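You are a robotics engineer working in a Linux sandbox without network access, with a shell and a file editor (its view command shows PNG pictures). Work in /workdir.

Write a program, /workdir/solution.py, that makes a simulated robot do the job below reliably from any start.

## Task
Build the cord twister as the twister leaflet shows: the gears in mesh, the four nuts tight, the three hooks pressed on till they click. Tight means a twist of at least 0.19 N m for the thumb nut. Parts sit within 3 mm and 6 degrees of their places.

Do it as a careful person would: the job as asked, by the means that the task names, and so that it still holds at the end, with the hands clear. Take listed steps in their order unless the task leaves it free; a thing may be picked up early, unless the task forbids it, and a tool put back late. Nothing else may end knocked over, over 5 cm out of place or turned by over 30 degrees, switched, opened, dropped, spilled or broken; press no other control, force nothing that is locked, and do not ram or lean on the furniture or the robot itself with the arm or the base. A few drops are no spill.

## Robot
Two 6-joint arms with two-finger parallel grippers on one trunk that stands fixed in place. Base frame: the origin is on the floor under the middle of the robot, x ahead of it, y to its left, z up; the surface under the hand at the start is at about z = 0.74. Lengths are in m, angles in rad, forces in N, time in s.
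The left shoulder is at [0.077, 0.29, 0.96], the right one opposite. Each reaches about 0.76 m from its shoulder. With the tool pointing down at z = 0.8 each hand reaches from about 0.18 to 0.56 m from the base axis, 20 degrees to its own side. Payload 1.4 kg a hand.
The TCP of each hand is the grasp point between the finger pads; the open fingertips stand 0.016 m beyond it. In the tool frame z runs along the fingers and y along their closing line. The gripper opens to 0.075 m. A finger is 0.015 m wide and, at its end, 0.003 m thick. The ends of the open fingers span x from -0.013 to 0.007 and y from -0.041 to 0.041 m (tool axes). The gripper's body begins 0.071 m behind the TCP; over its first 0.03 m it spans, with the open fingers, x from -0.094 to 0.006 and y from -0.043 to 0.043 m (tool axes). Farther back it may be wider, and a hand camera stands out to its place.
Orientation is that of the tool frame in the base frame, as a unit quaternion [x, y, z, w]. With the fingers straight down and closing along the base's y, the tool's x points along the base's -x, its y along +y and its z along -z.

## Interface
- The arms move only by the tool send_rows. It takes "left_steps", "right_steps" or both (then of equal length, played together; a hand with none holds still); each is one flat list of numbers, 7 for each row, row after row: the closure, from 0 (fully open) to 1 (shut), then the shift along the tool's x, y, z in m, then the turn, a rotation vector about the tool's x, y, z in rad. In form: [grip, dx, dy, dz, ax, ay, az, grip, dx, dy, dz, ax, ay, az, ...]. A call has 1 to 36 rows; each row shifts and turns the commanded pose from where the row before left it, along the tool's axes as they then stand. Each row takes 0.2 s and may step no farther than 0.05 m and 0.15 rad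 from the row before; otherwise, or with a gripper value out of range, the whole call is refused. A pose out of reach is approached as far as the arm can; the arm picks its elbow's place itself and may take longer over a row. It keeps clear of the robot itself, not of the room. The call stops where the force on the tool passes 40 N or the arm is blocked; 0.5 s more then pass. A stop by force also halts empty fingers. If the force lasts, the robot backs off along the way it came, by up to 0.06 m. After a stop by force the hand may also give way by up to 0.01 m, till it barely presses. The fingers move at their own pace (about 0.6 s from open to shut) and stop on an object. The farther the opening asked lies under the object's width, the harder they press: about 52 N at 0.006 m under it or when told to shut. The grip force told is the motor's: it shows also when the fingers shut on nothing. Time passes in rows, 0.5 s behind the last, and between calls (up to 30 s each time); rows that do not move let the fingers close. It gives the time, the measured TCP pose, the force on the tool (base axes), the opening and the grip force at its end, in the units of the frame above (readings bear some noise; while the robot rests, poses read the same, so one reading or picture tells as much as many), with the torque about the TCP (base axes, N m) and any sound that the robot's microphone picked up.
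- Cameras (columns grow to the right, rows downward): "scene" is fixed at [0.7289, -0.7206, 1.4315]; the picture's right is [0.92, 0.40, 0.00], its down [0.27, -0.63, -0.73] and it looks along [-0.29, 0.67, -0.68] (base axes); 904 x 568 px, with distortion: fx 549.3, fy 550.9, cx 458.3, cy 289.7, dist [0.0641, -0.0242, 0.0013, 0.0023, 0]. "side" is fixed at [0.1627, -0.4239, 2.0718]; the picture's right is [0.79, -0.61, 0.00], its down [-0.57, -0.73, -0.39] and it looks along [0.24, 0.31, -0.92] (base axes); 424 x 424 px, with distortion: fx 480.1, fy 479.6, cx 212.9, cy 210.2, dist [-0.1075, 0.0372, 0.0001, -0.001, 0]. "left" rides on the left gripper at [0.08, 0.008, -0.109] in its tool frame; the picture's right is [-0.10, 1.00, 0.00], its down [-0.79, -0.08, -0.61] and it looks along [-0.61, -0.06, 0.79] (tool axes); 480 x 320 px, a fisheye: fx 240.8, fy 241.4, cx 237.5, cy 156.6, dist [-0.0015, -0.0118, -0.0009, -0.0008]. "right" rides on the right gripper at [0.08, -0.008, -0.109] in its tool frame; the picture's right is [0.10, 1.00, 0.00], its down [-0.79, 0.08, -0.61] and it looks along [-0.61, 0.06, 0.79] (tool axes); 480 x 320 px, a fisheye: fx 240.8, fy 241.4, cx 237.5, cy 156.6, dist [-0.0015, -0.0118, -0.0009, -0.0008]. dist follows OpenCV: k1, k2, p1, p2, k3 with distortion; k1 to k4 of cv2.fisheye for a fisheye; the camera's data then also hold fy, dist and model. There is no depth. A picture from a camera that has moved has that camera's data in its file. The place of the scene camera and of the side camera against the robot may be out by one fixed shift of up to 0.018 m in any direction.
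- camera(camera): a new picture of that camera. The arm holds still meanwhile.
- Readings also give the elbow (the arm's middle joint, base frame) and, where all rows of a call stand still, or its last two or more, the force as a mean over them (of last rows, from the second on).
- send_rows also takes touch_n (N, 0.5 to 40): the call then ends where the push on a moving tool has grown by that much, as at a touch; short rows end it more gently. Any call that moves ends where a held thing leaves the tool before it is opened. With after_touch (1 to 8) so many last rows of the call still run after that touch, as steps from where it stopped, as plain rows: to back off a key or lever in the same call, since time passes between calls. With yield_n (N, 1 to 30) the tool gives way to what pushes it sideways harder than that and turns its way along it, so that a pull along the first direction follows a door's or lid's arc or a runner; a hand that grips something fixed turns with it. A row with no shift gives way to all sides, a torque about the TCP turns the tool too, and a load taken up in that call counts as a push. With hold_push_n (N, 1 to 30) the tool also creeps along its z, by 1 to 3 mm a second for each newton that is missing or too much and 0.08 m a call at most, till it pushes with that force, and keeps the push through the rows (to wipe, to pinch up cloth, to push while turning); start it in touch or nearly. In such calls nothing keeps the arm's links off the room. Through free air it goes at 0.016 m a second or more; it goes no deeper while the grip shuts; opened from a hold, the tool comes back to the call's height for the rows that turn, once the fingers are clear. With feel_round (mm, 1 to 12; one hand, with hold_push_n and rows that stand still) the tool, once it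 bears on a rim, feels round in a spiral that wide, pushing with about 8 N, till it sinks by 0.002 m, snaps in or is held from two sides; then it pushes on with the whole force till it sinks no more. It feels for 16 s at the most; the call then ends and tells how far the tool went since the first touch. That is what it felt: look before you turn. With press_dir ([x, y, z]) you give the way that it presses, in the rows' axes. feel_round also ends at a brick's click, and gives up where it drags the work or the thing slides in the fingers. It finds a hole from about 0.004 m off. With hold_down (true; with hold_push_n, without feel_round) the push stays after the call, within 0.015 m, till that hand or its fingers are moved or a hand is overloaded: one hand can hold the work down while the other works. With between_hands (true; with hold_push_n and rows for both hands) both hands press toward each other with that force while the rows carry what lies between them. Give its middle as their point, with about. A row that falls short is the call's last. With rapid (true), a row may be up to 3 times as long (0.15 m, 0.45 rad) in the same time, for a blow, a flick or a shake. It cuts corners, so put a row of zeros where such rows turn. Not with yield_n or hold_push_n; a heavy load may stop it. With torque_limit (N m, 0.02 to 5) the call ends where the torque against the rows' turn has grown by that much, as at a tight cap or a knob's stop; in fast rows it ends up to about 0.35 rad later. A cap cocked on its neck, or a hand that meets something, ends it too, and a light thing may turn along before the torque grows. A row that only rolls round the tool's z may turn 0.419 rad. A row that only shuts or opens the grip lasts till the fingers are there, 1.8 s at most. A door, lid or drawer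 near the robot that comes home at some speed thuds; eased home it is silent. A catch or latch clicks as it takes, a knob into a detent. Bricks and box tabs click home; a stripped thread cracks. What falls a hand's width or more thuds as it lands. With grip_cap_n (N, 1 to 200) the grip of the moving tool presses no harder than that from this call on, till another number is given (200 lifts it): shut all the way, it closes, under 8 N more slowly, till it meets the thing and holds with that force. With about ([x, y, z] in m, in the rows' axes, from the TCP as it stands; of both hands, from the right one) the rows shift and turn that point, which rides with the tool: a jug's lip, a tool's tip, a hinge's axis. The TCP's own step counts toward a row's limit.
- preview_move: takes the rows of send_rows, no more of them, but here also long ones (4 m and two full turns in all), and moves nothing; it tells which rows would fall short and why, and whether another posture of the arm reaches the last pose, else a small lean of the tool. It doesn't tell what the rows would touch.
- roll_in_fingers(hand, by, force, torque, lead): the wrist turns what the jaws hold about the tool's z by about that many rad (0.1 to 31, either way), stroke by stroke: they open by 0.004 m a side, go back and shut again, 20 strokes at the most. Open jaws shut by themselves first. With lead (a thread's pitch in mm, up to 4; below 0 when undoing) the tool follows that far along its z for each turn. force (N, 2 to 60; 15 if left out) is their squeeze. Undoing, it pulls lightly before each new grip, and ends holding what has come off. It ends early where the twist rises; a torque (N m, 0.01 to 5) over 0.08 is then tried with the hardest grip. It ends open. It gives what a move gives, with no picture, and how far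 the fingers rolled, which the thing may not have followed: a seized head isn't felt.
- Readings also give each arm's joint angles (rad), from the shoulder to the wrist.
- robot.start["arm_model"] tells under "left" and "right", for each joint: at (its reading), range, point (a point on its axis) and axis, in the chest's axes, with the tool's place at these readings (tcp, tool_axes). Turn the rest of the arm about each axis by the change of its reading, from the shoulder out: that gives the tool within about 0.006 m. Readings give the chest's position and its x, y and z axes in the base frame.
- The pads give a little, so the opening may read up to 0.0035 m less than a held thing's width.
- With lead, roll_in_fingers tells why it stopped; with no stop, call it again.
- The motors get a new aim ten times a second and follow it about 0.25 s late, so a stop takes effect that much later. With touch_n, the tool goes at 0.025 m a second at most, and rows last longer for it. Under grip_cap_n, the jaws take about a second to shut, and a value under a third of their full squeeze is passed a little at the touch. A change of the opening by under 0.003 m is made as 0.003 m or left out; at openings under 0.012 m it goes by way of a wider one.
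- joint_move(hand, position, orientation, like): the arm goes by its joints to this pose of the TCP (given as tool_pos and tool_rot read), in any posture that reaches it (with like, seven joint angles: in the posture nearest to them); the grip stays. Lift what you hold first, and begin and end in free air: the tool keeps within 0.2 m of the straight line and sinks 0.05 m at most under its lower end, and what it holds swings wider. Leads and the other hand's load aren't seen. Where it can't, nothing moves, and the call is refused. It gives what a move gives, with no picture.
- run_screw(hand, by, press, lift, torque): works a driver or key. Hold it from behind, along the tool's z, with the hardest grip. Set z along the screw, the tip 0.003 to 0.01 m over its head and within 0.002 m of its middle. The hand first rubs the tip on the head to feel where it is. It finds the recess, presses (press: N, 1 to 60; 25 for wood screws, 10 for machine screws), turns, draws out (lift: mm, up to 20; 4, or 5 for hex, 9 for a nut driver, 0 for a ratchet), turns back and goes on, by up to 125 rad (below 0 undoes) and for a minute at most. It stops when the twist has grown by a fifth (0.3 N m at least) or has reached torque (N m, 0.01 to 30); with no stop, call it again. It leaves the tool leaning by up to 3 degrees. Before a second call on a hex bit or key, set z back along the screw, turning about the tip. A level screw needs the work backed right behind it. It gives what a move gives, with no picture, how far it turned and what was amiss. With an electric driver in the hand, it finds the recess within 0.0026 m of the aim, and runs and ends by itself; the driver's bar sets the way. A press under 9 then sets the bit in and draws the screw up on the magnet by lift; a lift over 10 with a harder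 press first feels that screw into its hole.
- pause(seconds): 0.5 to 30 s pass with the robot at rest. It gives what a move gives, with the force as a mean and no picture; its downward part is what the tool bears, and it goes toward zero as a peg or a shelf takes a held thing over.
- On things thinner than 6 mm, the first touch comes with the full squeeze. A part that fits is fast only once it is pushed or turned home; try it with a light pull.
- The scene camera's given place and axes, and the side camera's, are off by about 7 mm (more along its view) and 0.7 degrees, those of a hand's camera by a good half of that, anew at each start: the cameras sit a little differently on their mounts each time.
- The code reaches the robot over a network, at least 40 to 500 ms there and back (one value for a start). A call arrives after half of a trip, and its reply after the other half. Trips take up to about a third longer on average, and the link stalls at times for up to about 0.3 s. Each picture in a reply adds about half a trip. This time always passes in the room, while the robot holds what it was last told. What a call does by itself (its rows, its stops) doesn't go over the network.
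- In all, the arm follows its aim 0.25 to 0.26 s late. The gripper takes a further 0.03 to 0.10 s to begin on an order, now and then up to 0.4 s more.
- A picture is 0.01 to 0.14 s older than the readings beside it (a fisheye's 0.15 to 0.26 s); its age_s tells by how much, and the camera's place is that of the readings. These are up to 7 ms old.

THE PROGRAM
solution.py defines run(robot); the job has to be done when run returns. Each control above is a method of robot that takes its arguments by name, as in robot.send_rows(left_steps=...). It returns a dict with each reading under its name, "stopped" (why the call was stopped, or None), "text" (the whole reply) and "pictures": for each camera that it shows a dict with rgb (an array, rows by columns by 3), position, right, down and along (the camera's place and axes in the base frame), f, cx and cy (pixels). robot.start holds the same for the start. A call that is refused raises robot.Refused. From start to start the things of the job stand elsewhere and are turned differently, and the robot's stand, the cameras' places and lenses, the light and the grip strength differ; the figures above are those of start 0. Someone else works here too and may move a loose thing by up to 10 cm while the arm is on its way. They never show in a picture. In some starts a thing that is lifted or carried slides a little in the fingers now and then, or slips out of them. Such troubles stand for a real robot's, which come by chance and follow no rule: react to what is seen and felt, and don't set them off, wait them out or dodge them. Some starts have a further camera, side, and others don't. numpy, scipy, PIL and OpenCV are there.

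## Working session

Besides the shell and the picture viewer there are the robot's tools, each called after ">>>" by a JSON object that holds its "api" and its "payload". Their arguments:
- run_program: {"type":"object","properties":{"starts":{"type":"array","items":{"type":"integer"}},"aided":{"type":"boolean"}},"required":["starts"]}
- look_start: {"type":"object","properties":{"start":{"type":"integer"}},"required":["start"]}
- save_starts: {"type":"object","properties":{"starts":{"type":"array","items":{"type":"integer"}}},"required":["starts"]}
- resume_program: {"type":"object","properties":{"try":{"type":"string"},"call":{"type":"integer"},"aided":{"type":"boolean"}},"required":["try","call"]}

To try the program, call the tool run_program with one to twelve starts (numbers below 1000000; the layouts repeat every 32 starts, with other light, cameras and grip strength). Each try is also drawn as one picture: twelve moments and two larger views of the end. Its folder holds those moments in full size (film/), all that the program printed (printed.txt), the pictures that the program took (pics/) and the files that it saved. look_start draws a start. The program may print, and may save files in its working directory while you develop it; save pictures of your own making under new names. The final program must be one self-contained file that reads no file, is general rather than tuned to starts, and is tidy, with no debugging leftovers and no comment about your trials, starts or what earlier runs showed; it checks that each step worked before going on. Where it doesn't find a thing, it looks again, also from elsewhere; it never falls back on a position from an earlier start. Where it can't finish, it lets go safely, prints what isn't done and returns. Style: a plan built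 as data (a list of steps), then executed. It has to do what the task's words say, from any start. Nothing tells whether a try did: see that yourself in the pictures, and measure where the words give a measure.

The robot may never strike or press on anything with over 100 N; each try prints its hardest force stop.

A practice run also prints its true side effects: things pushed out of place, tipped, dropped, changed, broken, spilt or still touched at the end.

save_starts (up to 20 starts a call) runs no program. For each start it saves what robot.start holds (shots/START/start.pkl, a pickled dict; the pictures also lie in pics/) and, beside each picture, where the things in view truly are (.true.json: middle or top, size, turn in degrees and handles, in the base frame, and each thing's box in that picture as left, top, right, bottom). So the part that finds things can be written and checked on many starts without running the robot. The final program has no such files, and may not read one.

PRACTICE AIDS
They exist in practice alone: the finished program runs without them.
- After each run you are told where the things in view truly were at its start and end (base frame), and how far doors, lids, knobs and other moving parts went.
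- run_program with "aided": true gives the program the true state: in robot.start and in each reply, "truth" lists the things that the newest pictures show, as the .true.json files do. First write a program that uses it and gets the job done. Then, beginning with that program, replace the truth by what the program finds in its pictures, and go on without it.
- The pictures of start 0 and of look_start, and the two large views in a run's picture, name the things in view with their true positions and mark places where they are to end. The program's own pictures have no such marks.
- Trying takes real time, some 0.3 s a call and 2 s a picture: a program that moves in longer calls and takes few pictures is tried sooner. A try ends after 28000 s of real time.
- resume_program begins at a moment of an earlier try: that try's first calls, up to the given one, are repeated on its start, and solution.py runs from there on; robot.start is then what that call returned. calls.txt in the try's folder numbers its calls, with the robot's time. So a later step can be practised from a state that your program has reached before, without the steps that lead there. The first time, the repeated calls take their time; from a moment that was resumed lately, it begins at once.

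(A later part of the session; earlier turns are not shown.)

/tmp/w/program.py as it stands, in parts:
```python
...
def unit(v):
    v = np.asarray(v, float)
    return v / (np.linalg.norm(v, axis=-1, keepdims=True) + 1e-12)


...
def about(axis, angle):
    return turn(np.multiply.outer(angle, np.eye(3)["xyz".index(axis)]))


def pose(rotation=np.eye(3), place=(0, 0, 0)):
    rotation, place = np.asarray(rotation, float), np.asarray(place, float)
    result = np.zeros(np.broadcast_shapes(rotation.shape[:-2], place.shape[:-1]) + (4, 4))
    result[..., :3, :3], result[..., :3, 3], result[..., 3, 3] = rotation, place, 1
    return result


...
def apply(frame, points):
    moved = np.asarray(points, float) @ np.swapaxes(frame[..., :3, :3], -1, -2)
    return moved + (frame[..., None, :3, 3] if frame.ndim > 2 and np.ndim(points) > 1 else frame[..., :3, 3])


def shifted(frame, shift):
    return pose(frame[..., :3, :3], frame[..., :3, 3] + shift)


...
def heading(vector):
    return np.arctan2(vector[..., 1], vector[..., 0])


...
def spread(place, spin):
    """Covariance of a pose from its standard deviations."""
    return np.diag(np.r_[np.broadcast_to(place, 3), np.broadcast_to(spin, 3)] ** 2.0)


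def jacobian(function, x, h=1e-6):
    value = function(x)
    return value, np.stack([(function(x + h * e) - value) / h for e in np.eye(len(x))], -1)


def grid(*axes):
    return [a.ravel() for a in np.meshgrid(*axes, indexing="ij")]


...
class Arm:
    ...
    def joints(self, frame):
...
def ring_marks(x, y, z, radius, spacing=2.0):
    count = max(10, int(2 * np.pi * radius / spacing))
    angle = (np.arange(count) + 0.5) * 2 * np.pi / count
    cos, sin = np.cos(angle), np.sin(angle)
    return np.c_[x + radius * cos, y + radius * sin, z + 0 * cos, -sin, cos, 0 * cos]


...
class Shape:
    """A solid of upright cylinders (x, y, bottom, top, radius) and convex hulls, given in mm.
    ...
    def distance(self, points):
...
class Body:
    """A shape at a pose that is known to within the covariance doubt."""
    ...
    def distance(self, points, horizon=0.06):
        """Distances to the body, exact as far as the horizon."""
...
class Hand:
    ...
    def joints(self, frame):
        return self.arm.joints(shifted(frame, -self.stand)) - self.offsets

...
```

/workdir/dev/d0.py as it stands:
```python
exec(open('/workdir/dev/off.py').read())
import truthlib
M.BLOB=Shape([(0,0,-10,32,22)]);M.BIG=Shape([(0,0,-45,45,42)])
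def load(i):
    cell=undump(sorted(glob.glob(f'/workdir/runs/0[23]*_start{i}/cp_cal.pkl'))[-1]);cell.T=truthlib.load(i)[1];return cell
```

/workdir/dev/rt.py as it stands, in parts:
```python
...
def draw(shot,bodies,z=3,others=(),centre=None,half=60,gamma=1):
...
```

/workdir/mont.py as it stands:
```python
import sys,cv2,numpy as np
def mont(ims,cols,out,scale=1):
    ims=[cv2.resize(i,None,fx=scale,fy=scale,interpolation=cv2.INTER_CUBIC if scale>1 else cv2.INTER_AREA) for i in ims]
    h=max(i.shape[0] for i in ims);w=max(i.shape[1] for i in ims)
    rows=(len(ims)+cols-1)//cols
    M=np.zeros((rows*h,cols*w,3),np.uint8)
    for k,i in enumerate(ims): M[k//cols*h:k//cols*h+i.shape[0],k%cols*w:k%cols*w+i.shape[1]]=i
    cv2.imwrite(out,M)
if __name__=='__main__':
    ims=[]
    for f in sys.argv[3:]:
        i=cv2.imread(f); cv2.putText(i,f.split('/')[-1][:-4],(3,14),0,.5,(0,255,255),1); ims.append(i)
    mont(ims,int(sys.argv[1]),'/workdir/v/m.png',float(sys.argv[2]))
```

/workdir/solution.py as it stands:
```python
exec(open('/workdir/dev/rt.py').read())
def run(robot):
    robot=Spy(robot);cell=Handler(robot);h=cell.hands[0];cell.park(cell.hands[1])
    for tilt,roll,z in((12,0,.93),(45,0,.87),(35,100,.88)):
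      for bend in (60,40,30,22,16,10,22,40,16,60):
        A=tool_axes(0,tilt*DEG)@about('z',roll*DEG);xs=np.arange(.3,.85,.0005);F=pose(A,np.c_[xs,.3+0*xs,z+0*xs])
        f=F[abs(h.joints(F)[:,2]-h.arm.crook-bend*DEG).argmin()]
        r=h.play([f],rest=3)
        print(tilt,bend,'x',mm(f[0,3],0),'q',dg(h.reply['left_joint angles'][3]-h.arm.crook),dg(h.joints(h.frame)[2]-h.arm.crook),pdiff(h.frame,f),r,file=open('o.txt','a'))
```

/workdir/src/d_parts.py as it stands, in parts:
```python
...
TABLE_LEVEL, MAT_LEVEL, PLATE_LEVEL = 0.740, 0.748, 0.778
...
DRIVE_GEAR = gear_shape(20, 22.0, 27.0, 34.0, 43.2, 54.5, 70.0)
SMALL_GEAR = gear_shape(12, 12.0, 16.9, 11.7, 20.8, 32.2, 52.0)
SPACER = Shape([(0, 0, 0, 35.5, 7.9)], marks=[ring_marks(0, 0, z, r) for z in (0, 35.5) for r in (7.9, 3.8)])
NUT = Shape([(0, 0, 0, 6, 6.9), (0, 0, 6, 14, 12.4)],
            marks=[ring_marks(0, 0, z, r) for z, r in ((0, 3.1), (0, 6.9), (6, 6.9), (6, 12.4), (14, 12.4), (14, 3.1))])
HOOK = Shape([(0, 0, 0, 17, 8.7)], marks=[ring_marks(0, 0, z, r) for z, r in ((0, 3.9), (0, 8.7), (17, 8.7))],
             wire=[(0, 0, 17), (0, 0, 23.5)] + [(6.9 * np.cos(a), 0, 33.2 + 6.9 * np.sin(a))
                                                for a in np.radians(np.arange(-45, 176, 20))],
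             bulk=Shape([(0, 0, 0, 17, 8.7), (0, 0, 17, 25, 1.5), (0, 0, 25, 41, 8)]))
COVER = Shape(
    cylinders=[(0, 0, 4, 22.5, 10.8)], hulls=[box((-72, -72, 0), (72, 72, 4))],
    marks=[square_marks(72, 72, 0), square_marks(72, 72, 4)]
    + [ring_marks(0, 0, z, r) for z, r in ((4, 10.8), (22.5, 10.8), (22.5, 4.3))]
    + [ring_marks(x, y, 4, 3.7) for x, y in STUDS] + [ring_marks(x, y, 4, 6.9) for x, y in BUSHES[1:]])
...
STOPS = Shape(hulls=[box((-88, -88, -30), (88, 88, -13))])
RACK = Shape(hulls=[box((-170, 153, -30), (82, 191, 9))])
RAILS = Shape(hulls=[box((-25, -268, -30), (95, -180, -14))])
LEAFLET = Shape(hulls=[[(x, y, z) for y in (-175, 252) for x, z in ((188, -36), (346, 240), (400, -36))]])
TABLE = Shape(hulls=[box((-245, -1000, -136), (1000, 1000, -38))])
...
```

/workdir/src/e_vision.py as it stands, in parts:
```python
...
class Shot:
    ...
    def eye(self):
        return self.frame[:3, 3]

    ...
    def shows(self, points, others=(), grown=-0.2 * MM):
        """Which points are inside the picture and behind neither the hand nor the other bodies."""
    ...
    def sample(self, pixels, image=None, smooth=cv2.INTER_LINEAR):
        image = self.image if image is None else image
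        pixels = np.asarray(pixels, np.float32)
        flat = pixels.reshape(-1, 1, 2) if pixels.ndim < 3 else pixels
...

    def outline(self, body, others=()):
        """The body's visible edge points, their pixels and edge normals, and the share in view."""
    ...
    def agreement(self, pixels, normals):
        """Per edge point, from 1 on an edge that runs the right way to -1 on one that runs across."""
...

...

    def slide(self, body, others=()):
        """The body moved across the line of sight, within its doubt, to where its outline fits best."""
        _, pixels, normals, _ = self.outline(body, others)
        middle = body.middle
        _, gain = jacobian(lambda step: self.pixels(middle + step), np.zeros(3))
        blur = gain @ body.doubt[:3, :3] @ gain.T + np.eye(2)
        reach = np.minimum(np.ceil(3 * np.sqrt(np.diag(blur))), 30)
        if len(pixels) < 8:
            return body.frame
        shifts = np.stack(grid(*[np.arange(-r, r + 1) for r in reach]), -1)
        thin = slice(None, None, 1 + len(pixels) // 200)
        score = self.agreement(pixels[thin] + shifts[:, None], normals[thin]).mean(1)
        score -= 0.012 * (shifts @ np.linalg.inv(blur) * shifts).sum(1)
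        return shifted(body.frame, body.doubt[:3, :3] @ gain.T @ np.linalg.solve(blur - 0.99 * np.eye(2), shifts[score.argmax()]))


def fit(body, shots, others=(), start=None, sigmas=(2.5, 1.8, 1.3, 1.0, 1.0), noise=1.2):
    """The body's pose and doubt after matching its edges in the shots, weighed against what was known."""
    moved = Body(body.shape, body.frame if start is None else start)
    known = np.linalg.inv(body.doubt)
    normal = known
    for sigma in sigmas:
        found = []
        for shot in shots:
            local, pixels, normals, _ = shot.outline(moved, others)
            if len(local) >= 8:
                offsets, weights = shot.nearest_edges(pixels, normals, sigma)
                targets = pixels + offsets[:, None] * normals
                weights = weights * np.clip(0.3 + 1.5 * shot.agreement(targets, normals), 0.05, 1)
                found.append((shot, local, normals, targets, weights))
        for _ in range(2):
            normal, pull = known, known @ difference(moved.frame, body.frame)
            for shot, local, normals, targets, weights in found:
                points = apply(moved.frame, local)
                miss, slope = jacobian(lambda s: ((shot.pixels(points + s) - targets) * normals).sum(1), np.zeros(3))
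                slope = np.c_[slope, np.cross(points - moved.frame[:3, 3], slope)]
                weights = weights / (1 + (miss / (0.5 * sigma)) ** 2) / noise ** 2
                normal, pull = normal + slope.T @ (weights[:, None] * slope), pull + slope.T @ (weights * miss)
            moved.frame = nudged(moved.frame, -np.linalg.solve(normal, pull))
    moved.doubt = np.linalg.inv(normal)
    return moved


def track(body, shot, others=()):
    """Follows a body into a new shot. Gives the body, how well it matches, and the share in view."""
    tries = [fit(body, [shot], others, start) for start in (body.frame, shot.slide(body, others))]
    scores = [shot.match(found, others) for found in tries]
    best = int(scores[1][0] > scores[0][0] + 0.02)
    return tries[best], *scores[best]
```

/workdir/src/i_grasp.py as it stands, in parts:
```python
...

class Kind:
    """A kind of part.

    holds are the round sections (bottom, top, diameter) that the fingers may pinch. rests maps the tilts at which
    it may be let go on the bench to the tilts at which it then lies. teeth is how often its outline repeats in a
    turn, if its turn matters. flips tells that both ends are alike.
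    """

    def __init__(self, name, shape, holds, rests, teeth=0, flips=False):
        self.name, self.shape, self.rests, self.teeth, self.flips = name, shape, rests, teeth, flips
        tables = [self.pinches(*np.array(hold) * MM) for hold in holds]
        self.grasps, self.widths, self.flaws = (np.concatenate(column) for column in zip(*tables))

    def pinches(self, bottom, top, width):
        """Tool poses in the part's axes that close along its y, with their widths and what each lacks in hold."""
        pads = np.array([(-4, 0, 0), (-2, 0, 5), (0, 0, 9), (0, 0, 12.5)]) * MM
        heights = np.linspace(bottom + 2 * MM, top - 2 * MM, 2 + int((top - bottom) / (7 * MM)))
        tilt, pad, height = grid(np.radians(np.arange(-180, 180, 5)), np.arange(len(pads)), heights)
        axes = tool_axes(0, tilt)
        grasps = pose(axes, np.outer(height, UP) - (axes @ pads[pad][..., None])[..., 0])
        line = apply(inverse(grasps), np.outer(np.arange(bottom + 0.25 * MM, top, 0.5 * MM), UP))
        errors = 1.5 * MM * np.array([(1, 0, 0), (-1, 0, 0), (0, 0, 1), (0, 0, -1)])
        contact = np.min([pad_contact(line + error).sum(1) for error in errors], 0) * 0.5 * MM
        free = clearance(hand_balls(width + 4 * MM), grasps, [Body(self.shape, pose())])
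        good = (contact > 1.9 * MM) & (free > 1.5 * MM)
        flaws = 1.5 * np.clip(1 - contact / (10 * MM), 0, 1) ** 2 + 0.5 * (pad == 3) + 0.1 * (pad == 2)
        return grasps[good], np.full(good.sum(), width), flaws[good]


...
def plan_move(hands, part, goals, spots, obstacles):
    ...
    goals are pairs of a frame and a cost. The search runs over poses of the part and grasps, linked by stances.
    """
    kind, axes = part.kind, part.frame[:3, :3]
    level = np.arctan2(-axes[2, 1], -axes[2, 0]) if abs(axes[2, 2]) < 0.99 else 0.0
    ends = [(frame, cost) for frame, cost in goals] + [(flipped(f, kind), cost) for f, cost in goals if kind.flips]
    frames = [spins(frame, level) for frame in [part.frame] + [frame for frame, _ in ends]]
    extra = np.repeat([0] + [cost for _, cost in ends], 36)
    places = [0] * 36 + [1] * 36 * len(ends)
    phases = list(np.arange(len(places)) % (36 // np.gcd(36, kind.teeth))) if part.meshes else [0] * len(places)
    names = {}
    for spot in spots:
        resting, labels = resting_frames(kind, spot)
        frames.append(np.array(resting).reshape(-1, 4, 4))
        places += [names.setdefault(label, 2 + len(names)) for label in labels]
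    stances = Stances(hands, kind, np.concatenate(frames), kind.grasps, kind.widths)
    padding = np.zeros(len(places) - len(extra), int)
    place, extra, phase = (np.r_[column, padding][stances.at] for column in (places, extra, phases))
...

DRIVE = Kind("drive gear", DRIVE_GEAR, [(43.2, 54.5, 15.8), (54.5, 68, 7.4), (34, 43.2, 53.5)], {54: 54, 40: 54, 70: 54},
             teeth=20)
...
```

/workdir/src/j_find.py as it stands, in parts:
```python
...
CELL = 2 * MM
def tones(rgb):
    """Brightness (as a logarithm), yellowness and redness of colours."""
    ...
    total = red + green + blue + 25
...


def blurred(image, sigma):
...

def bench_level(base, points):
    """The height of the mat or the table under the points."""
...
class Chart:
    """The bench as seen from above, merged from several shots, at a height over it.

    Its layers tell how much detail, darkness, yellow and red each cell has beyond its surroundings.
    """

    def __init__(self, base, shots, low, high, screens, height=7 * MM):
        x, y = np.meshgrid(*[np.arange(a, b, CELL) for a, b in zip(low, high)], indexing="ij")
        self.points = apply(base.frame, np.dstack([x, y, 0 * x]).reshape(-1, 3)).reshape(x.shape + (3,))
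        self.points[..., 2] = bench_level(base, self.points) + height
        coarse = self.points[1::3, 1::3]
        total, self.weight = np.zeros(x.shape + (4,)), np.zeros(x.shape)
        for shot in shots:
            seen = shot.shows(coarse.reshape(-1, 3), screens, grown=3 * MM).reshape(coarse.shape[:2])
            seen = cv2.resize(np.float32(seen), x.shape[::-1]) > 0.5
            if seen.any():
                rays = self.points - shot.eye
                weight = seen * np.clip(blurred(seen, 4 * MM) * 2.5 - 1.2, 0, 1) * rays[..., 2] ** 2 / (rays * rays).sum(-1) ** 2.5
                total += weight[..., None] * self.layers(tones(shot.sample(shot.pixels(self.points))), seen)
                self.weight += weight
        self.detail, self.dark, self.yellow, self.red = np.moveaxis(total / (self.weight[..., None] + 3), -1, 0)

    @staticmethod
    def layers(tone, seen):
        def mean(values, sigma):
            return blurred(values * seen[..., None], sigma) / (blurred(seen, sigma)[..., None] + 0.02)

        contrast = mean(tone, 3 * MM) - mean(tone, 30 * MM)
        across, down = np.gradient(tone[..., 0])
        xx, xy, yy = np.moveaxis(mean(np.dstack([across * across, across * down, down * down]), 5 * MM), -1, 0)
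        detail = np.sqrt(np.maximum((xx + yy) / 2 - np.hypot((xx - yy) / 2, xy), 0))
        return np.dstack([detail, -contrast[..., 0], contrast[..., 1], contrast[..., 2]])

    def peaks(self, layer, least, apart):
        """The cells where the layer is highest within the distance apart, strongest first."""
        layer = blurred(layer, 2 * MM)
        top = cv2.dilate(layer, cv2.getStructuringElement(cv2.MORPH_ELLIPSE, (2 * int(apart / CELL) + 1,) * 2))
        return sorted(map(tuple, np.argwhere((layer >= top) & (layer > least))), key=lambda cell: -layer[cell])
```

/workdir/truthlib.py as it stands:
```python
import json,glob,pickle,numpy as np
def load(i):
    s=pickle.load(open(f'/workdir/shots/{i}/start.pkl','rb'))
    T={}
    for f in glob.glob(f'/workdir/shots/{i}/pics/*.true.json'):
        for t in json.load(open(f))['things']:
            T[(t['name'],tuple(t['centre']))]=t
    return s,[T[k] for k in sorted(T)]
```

```bash
cd /workdir && python3 - <<'E'
s=open('/workdir/src/d_parts.py').read()
s=s.replace("RACK = Shape(hulls=[box((-170, 153, -30), (82, 191, 9))])","RACK = Shape(hulls=[box((-171, 155, -30), (85, 195.5, 8))])\nRACK_HOLES = [(-25, 175), (-85, 175), (-145, 175)]")
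s=s.replace("LEAFLET = Shape(hulls=[[(x, y, z) for y in (-175, 252) for x, z in ((188, -36), (346, 240), (400, -36))]])","""LEAFLET = Shape(hulls=[[(x, y, z) for y in (-212, 212) for x, z in ((0, 0), (158, 276), (212, 0))]])
LEAFLET_PLACE = np.array([175, 38, -36]) * MM""")
open('/workdir/src/d_parts.py','w').write(s)
s=open('/workdir/src/e_vision.py').read()
a=s.index("    def slide(self");b=s.index("def fit(")
s=s[:a]+'''    def slide(self, body, others=()):
        """The body's frame, moved across the line of sight within its doubt to where it fits best, and that fit."""
        _, pixels, normals, _ = self.outline(body, others)
        if len(pixels) < 8:
            return body.frame, 0.0
        middle = body.middle
        _, gain = jacobian(lambda step: self.pixels(middle + step), np.zeros(3))
        blur = gain @ body.doubt[:3, :3] @ gain.T + 0.01 * np.eye(2)
        reach = np.minimum(np.ceil(3 * np.sqrt(np.diag(blur) + 1)), 30)
        thin = slice(None, None, 1 + len(pixels) // 120)
        best = np.zeros(2)
        for xs, ys in ([np.arange(-r, r + 1, 2.0) for r in reach], [(-1, 0, 1)] * 2):
            shifts = best + np.stack(grid(xs, ys), -1)
            score = self.agreement(pixels[thin] + shifts[:, None], normals[thin]).mean(1)
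            score -= 0.012 * (shifts @ np.linalg.inv(blur + np.eye(2)) * shifts).sum(1)
            best = shifts[score.argmax()]
        return shifted(body.frame, body.doubt[:3, :3] @ gain.T @ np.linalg.solve(blur, best)), float(score.max())


'''+s[b:]
s=s.replace("for start in (body.frame, shot.slide(body, others))]","for start in (body.frame, shot.slide(body, others)[0])]")
open('/workdir/src/e_vision.py','w').write(s)

s=open('/workdir/src/i_grasp.py').read()
a=s.index("class Kind:");b=s.index("    def pinches")
s=s[:a]+'''class Kind:
    """A kind of part, of which the kit has count.

    holds are the round sections (bottom, top, diameter) that the fingers may pinch. tilts are those at which it
    lies on a flat top, leans those at which it may lean on an edge. rests maps the tilts at which it may be let go
    to the tilts at which it then lies. teeth is how often its outline repeats in a turn, 0 if it is round. meshes
    tells that its turn matters, and flips that both ends are alike.
    """

    def __init__(self, name, count, shape, colour, holds, tilts, leans=(), rests=(), teeth=0, meshes=False, flips=False):
        self.name, self.count, self.shape, self.colour = name, count, shape, colour
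        self.tilts, self.leans, self.rests = tilts, leans, dict(rests)
        self.teeth, self.meshes, self.flips = teeth, meshes, flips
        tables = [self.pinches(*np.array(hold) * MM) for hold in holds]
        self.grasps, self.widths, self.flaws = (np.concatenate(column) for column in zip(*tables))

'''+s[b:]
a=s.index("DRIVE = Kind")
s=s[:a]+'''DRIVE = Kind("drive gear", 1, DRIVE_GEAR, "red", [(43.2, 54.5, 15.8), (54.5, 68, 7.4), (34, 43.2, 53.5)],
             (0, 54, 127, 180), (40, 68, 106), {54: 54, 40: 54, 70: 54}, teeth=20)
PINION = Kind("small gear", 3, SMALL_GEAR, "detail", [(20.8, 32.2, 15.8), (32.2, 50, 7.4)],
              (0, 39, 113), (25, 55, 98, 128), {39: 39, 55: 39}, teeth=12, meshes=True)
SLEEVE = Kind("spacer", 4, SPACER, "dark", [(0, 35.5, 15.8)], (0, 90), (74,), {0: 0, 90: 90, 180: 180}, flips=True)
THUMB_NUT = Kind("thumb nut", 4, NUT, "yellow", [(6, 14, 24.8)], (0, 46, 90, 180), (14, 30, 60, 75, 110, 135, 160),
                 {0: 0, 12: 0, 50: 50, 65: 50, 90: 90, 100: 90})
STRAND_HOOK = Kind("hook", 3, HOOK, "detail", [(0, 17, 17.4)], (0, 90), (55, 73, 107), {0: 0, 12: 0, 90: 90}, teeth=1)
LID = Kind("cover", 1, COVER, "yellow", [(4, 22.5, 21.6)], (0,), teeth=1, meshes=True)


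class Part(Body):
    """A part of the kit. sighted is its body as one hand last saw it, and seen_from that hand and its joints."""

    def __init__(self, kind, frame, doubt):
        super().__init__(kind.shape, frame, doubt)
        self.kind, self.sighted, self.seen_from, self.fitted = kind, None, None, False
'''
s=s.replace("if part.meshes else","if kind.meshes else")
open('/workdir/src/i_grasp.py','w').write(s)

s=open('/workdir/src/j_find.py').read()
s=s.replace('''Its layers tell how much detail, darkness, yellow and red each cell has beyond its surroundings.''','''Its layers tell how much detail, darkness, yellow and red each cell has beyond the bench around it.''')
s=s.replace('''        self.detail, self.dark, self.yellow, self.red = np.moveaxis(total / (self.weight[..., None] + 3), -1, 0)''','''        self.layer = dict(zip(("detail", "dark", "yellow", "red"), np.moveaxis(total, -1, 0) / (self.weight + 3)))''')
s=s.replace("self.layers(tones","self.measure(tones").replace("def layers(tone, seen)","def measure(tone, seen)")
s=s.replace('''        contrast = mean(tone, 3 * MM) - mean(tone, 30 * MM)
''','''        smooth = mean(tone, 3 * MM)
''').replace('''        return np.dstack([detail, -contrast[..., 0], contrast[..., 1], contrast[..., 2]])''','''        dark = mean(tone, 30 * MM)[..., 0] - smooth[..., 0]
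        return np.dstack([detail, dark, smooth[..., 1:] - np.median(tone[seen][:, 1:], 0)])''')
a=s.index("    def peaks")
s=s[:a]+'''    def places(self, kind):
        """Places that look like a part of the kind, the likeliest first."""
        layer, (size, least) = self.layer[kind.colour], LOOKS[kind.colour]
        if kind is LID:
            layer, size, least = np.minimum(layer, 0.1), 40 * MM, 0.04
        plain = np.clip(1.5 - np.hypot(self.layer["yellow"], self.layer["red"]) / 0.1, 0, 1)
        layer = blurred(layer * (plain if kind.colour in ("dark", "detail") else 1), size)
        top = cv2.dilate(layer, cv2.getStructuringElement(cv2.MORPH_ELLIPSE, (2 * int(20 * MM / CELL) + 1,) * 2))
        cells = np.argwhere((layer >= top) & (layer > least))
        return [self.points[cell] for cell in sorted(map(tuple, cells), key=lambda cell: -layer[cell])]

    def cloth(self):
        """The blue-green cloth as a body, if it is on the chart."""
        teal = cv2.erode(np.uint8(self.layer["red"] < -0.1), np.ones((7, 7), np.uint8))
        count, labels, stats, _ = cv2.connectedComponentsWithStats(teal)
        if count < 2 or stats[1:, 4].max() < 100:
            return []
        rim = self.points[labels == 1 + stats[1:, 4].argmax()][:, :2] / MM
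        return [Body(Shape(hulls=[[(x, y, z) for x, y in rim[ConvexHull(rim).vertices] for z in (0, 55)]]),
                     pose(place=TABLE_LEVEL * UP))]


# For each layer of the chart: the size of a part's mark on it, and the least height of that mark.
LOOKS = {"red": (12 * MM, 0.06), "yellow": (4 * MM, 0.07), "dark": (4 * MM, 0.3), "detail": (5 * MM, 0.03)}


def find_leaflet(base, shots):
    """The leaflet's body, from the step in brightness along its foot and its sides."""
    slope = unit(LEAFLET.corners[0][1] - LEAFLET.corners[0][0])
    foot = np.outer(np.linspace(-0.15, 0.15, 16), [0, 1, 0])
    sides = np.vstack([np.outer(np.linspace(0.02, 0.12, 6), slope) + [0, y, 0] for y in (-0.212, 0.212)])

    def best(frames, edge, inward):
        total = 0
        for shot in shots:
            points = apply(frames, np.vstack([edge + 7 * MM * inward, edge - 7 * MM * inward])).reshape(-1, 3)
            light = tones(shot.sample(shot.pixels(points).reshape(len(frames), -1, 2)))[..., 0].reshape(len(frames), 2, -1)
            seen = shot.shows(points).reshape(light.shape).all(1)
            total = total + (np.clip(light[:, 0] - light[:, 1], -0.4, 0.4) * seen).sum(1)
        return frames[total.argmax()]

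    ahead, yaw = grid(np.arange(-34, 50, 3) * MM, np.radians(np.arange(-10, 11, 2)))
    frame = best(base.frame @ pose(about("z", yaw), LEAFLET_PLACE + np.outer(ahead, [1, 0, 0])), foot, slope)
    along = frame @ pose(place=np.outer(np.arange(-60, 61, 3) * MM, [0, 1, 0]))
    return Body(LEAFLET, best(along, sides, -np.sign(sides) * [0, 1, 0]))


def attitudes(kind):
    """The directions in which a loose part's axis may point, as rotations, and how unlikely each one is."""
    found = [(about("z", yaw) @ about("y", tilt * DEG), 0.03 * (tilt in kind.leans))
             for tilt in kind.tilts + kind.leans
             for yaw in np.linspace(0, 2 * np.pi, 1 + int(22 * abs(np.sin(tilt * DEG))), endpoint=False)]
    return found


def colour_fits(kind, shot, body):
    """Whether the picture has the kind's colour where the body is."""
    inner = apply(body.frame, 0.3 * body.shape.middle + 0.7 * body.shape.skin)
    around = body.middle + ring_marks(0, 0, 0, body.shape.radius + 8 * MM, 4 * MM)[:, :3]
    light, yellow, red = np.moveaxis(tones(shot.sample(shot.pixels(inner)))
                                     - np.median(tones(shot.sample(shot.pixels(around))), 0), -1, 0)
    share = {"red": red > 0.1, "yellow": (yellow > 0.05) & (red < 2 * yellow), "dark": light < -0.5,
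             "detail": (np.hypot(yellow, red) < 0.1) & (light > -0.9)}[kind.colour].mean()
    return share > 0.4


def identify(kind, place, level, shots, others):
    """The pose of a part of the kind that rests on the level near the place, and how well it fits the shots."""
    shape = kind.shape
    doubt = spread(np.array([1, 1, 0.3]) * np.clip(0.3 * shape.radius, 6 * MM, 12 * MM), 7 * DEG)
    others = [b for b in others if b.distance(place[None], 0.15)[0] < 0.15]

    def laid(axes):
        return pose(axes, np.r_[place[:2] - (axes @ shape.middle)[:2], level - (shape.skin @ axes[2]).min()])

    def rough(frame):
        return sum(shot.slide(Body(shape, frame, doubt), others)[1] for shot in shots)

    guesses = [(laid(axes), flaw) for axes, flaw in attitudes(kind)]
    guesses = sorted(guesses, key=lambda guess: 2 * guess[1] - rough(guess[0]))[:8]
    count = {0: 1, 1: 60 if kind is LID else 8}.get(kind.teeth, 3)
    twists = pose(about("z", np.arange(count) * 2 * np.pi / max(kind.teeth, 1) / count))
    results = []
    for frame, flaw in guesses:
        for twisted in sorted(frame @ twists, key=rough, reverse=True)[:max(1, 6 // len(guesses))]:
            body = Body(shape, twisted, doubt)
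            for shot in shots + shots:
                body = track(Body(shape, body.frame, body.doubt + spread(1.5 * MM, 1 * DEG)), shot, others)[0]
            scores = [track(Body(shape, body.frame, spread(1.5 * MM, 0.5 * DEG)), shot, others)[1] for shot in shots]
            results.append((np.mean(scores) - flaw, body))
    score, body = max(results, key=lambda result: result[0])
    return body, score * colour_fits(kind, shots[-1], body)
'''
open('/workdir/src/j_find.py','w').write(s)
E
cat > dev/t31.py <<'E'
exec(open('/workdir/dev/d0.py').read())
ims=[];only=sys.argv[1].split(',')
for i in map(int,sys.argv[2:]):
    cell=load(i);B=cell.base;o=[];rng=np.random.default_rng(1)
    off=np.r_[B.frame[:2,3]-np.array([t for t in cell.T if t['name']=='gear cover'][0]['centre'][:2])-[-.032,.222],0]
    others=cell.fixtures[1:2]+cell.fixtures[4:6]+cell.parts[:4]
    for t,ss in cell.close:
        k=KINDS_BY[t['name']]
        if k.name.split()[-1] not in only or (t['tilt']<3 and 'easy' not in only): continue
        t0=time.time();c=np.array(t['centre'])+off+rng.normal(0,.003,3)*[1,1,0]
        b,sc=identify(k,c,float(bench_level(B,c)),ss,others)
        o.append(f"{k.name[-4:]} t{t['tilt']:.0f}>{dg(np.arccos(b.frame[2,2]),0):.0f} y{t['yaw']:.0f}>{dg(heading(b.frame[:3,2]),0):.0f} s{sc:.2f} {time.time()-t0:.1f}s")
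        for s in ss:
            bb=track(Body(b.shape,b.frame,spread(.0015,.01)),s,others)[0]
            ims.append(cv2.resize(draw(s,[bb],3,others,centre=b.middle,half=int(b.shape.radius*1.25*240/np.linalg.norm(b.middle-s.eye))+6,gamma=.7),(150,150),interpolation=cv2.INTER_AREA))
    print(i,' | '.join(o),flush=True)
mont(ims,10,f'/workdir/v/{only[0]}.png')
E
(python3 dev/t31.py hook 2 8 21 29 6 24 > /tmp/a.txt 2>&1 & python3 dev/t31.py nut,spacer,gear 2 8 21 29 6 24 > /tmp/b.txt 2>&1; wait); cat /tmp/a.txt /tmp/b.txt
```

```text
2 hook t90>89 y-145>-54 s0.63 1.8s | hook t90>88 y-8>81 s0.61 2.1s | hook t90>91 y90>0 s0.68 0.9s
8 hook t90>90 y27>117 s0.52 2.0s | hook t90>90 y-122>-32 s0.65 1.7s | hook t109>109 y160>58 s0.68 1.6s
21 hook t90>90 y11>104 s0.55 2.0s | hook t90>86 y54>142 s0.47 1.8s | hook t90>89 y-153>-61 s0.49 1.7s
29 hook t90>91 y-82>7 s0.46 1.7s | hook t90>89 y-106>-16 s0.61 1.9s | hook t90>87 y-87>-175 s0.62 1.6s
6 hook t90>88 y31>122 s0.54 1.9s | hook t90>89 y59>151 s0.59 1.7s | hook t90>88 y166>-103 s0.56 1.5s
24 hook t88>87 y-53>-144 s0.69 1.6s | hook t87>87 y91>1 s0.65 1.7s | hook t90>88 y-107>-17 s0.52 1.6s
2  nut t56>0 y61>0 s0.00 0.4s
8 acer t90>91 y3>-87 s0.76 1.0s |  nut t44>47 y-140>-178 s0.78 1.5s
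21 acer t90>90 y-92>-2 s0.83 0.9s |  nut t90>89 y62>155 s0.66 1.6s | acer t90>88 y-90>-179 s0.72 1.0s
29 acer t90>91 y-5>-94 s0.87 1.0s | gear t43>44 y110>-82 s0.67 3.0s
6  nut t180>178 y-117>144 s0.70 1.5s |  nut t57>52 y-107>178 s0.56 1.6s |  nut t51>55 y-65>178 s0.73 1.6s
24  nut t45>43 y-121>-90 s0.71 1.6s |  nut t90>90 y-85>-177 s0.64 1.6s
```

```bash
cd /workdir; wc -l src/*.py dev/rt.py dev/x1.py
```

```text
  114 src/a_head.py
   61 src/b_arm.py
  122 src/c_shape.py
   61 src/d_parts.py
  176 src/e_vision.py
  199 src/f_hand.py
   72 src/g_space.py
   76 src/h_calibrate.py
  203 src/i_grasp.py
  149 src/j_find.py
  139 src/k_cell.py
  101 src/m_handle.py
   83 dev/rt.py
   43 dev/x1.py
 1599 total
```

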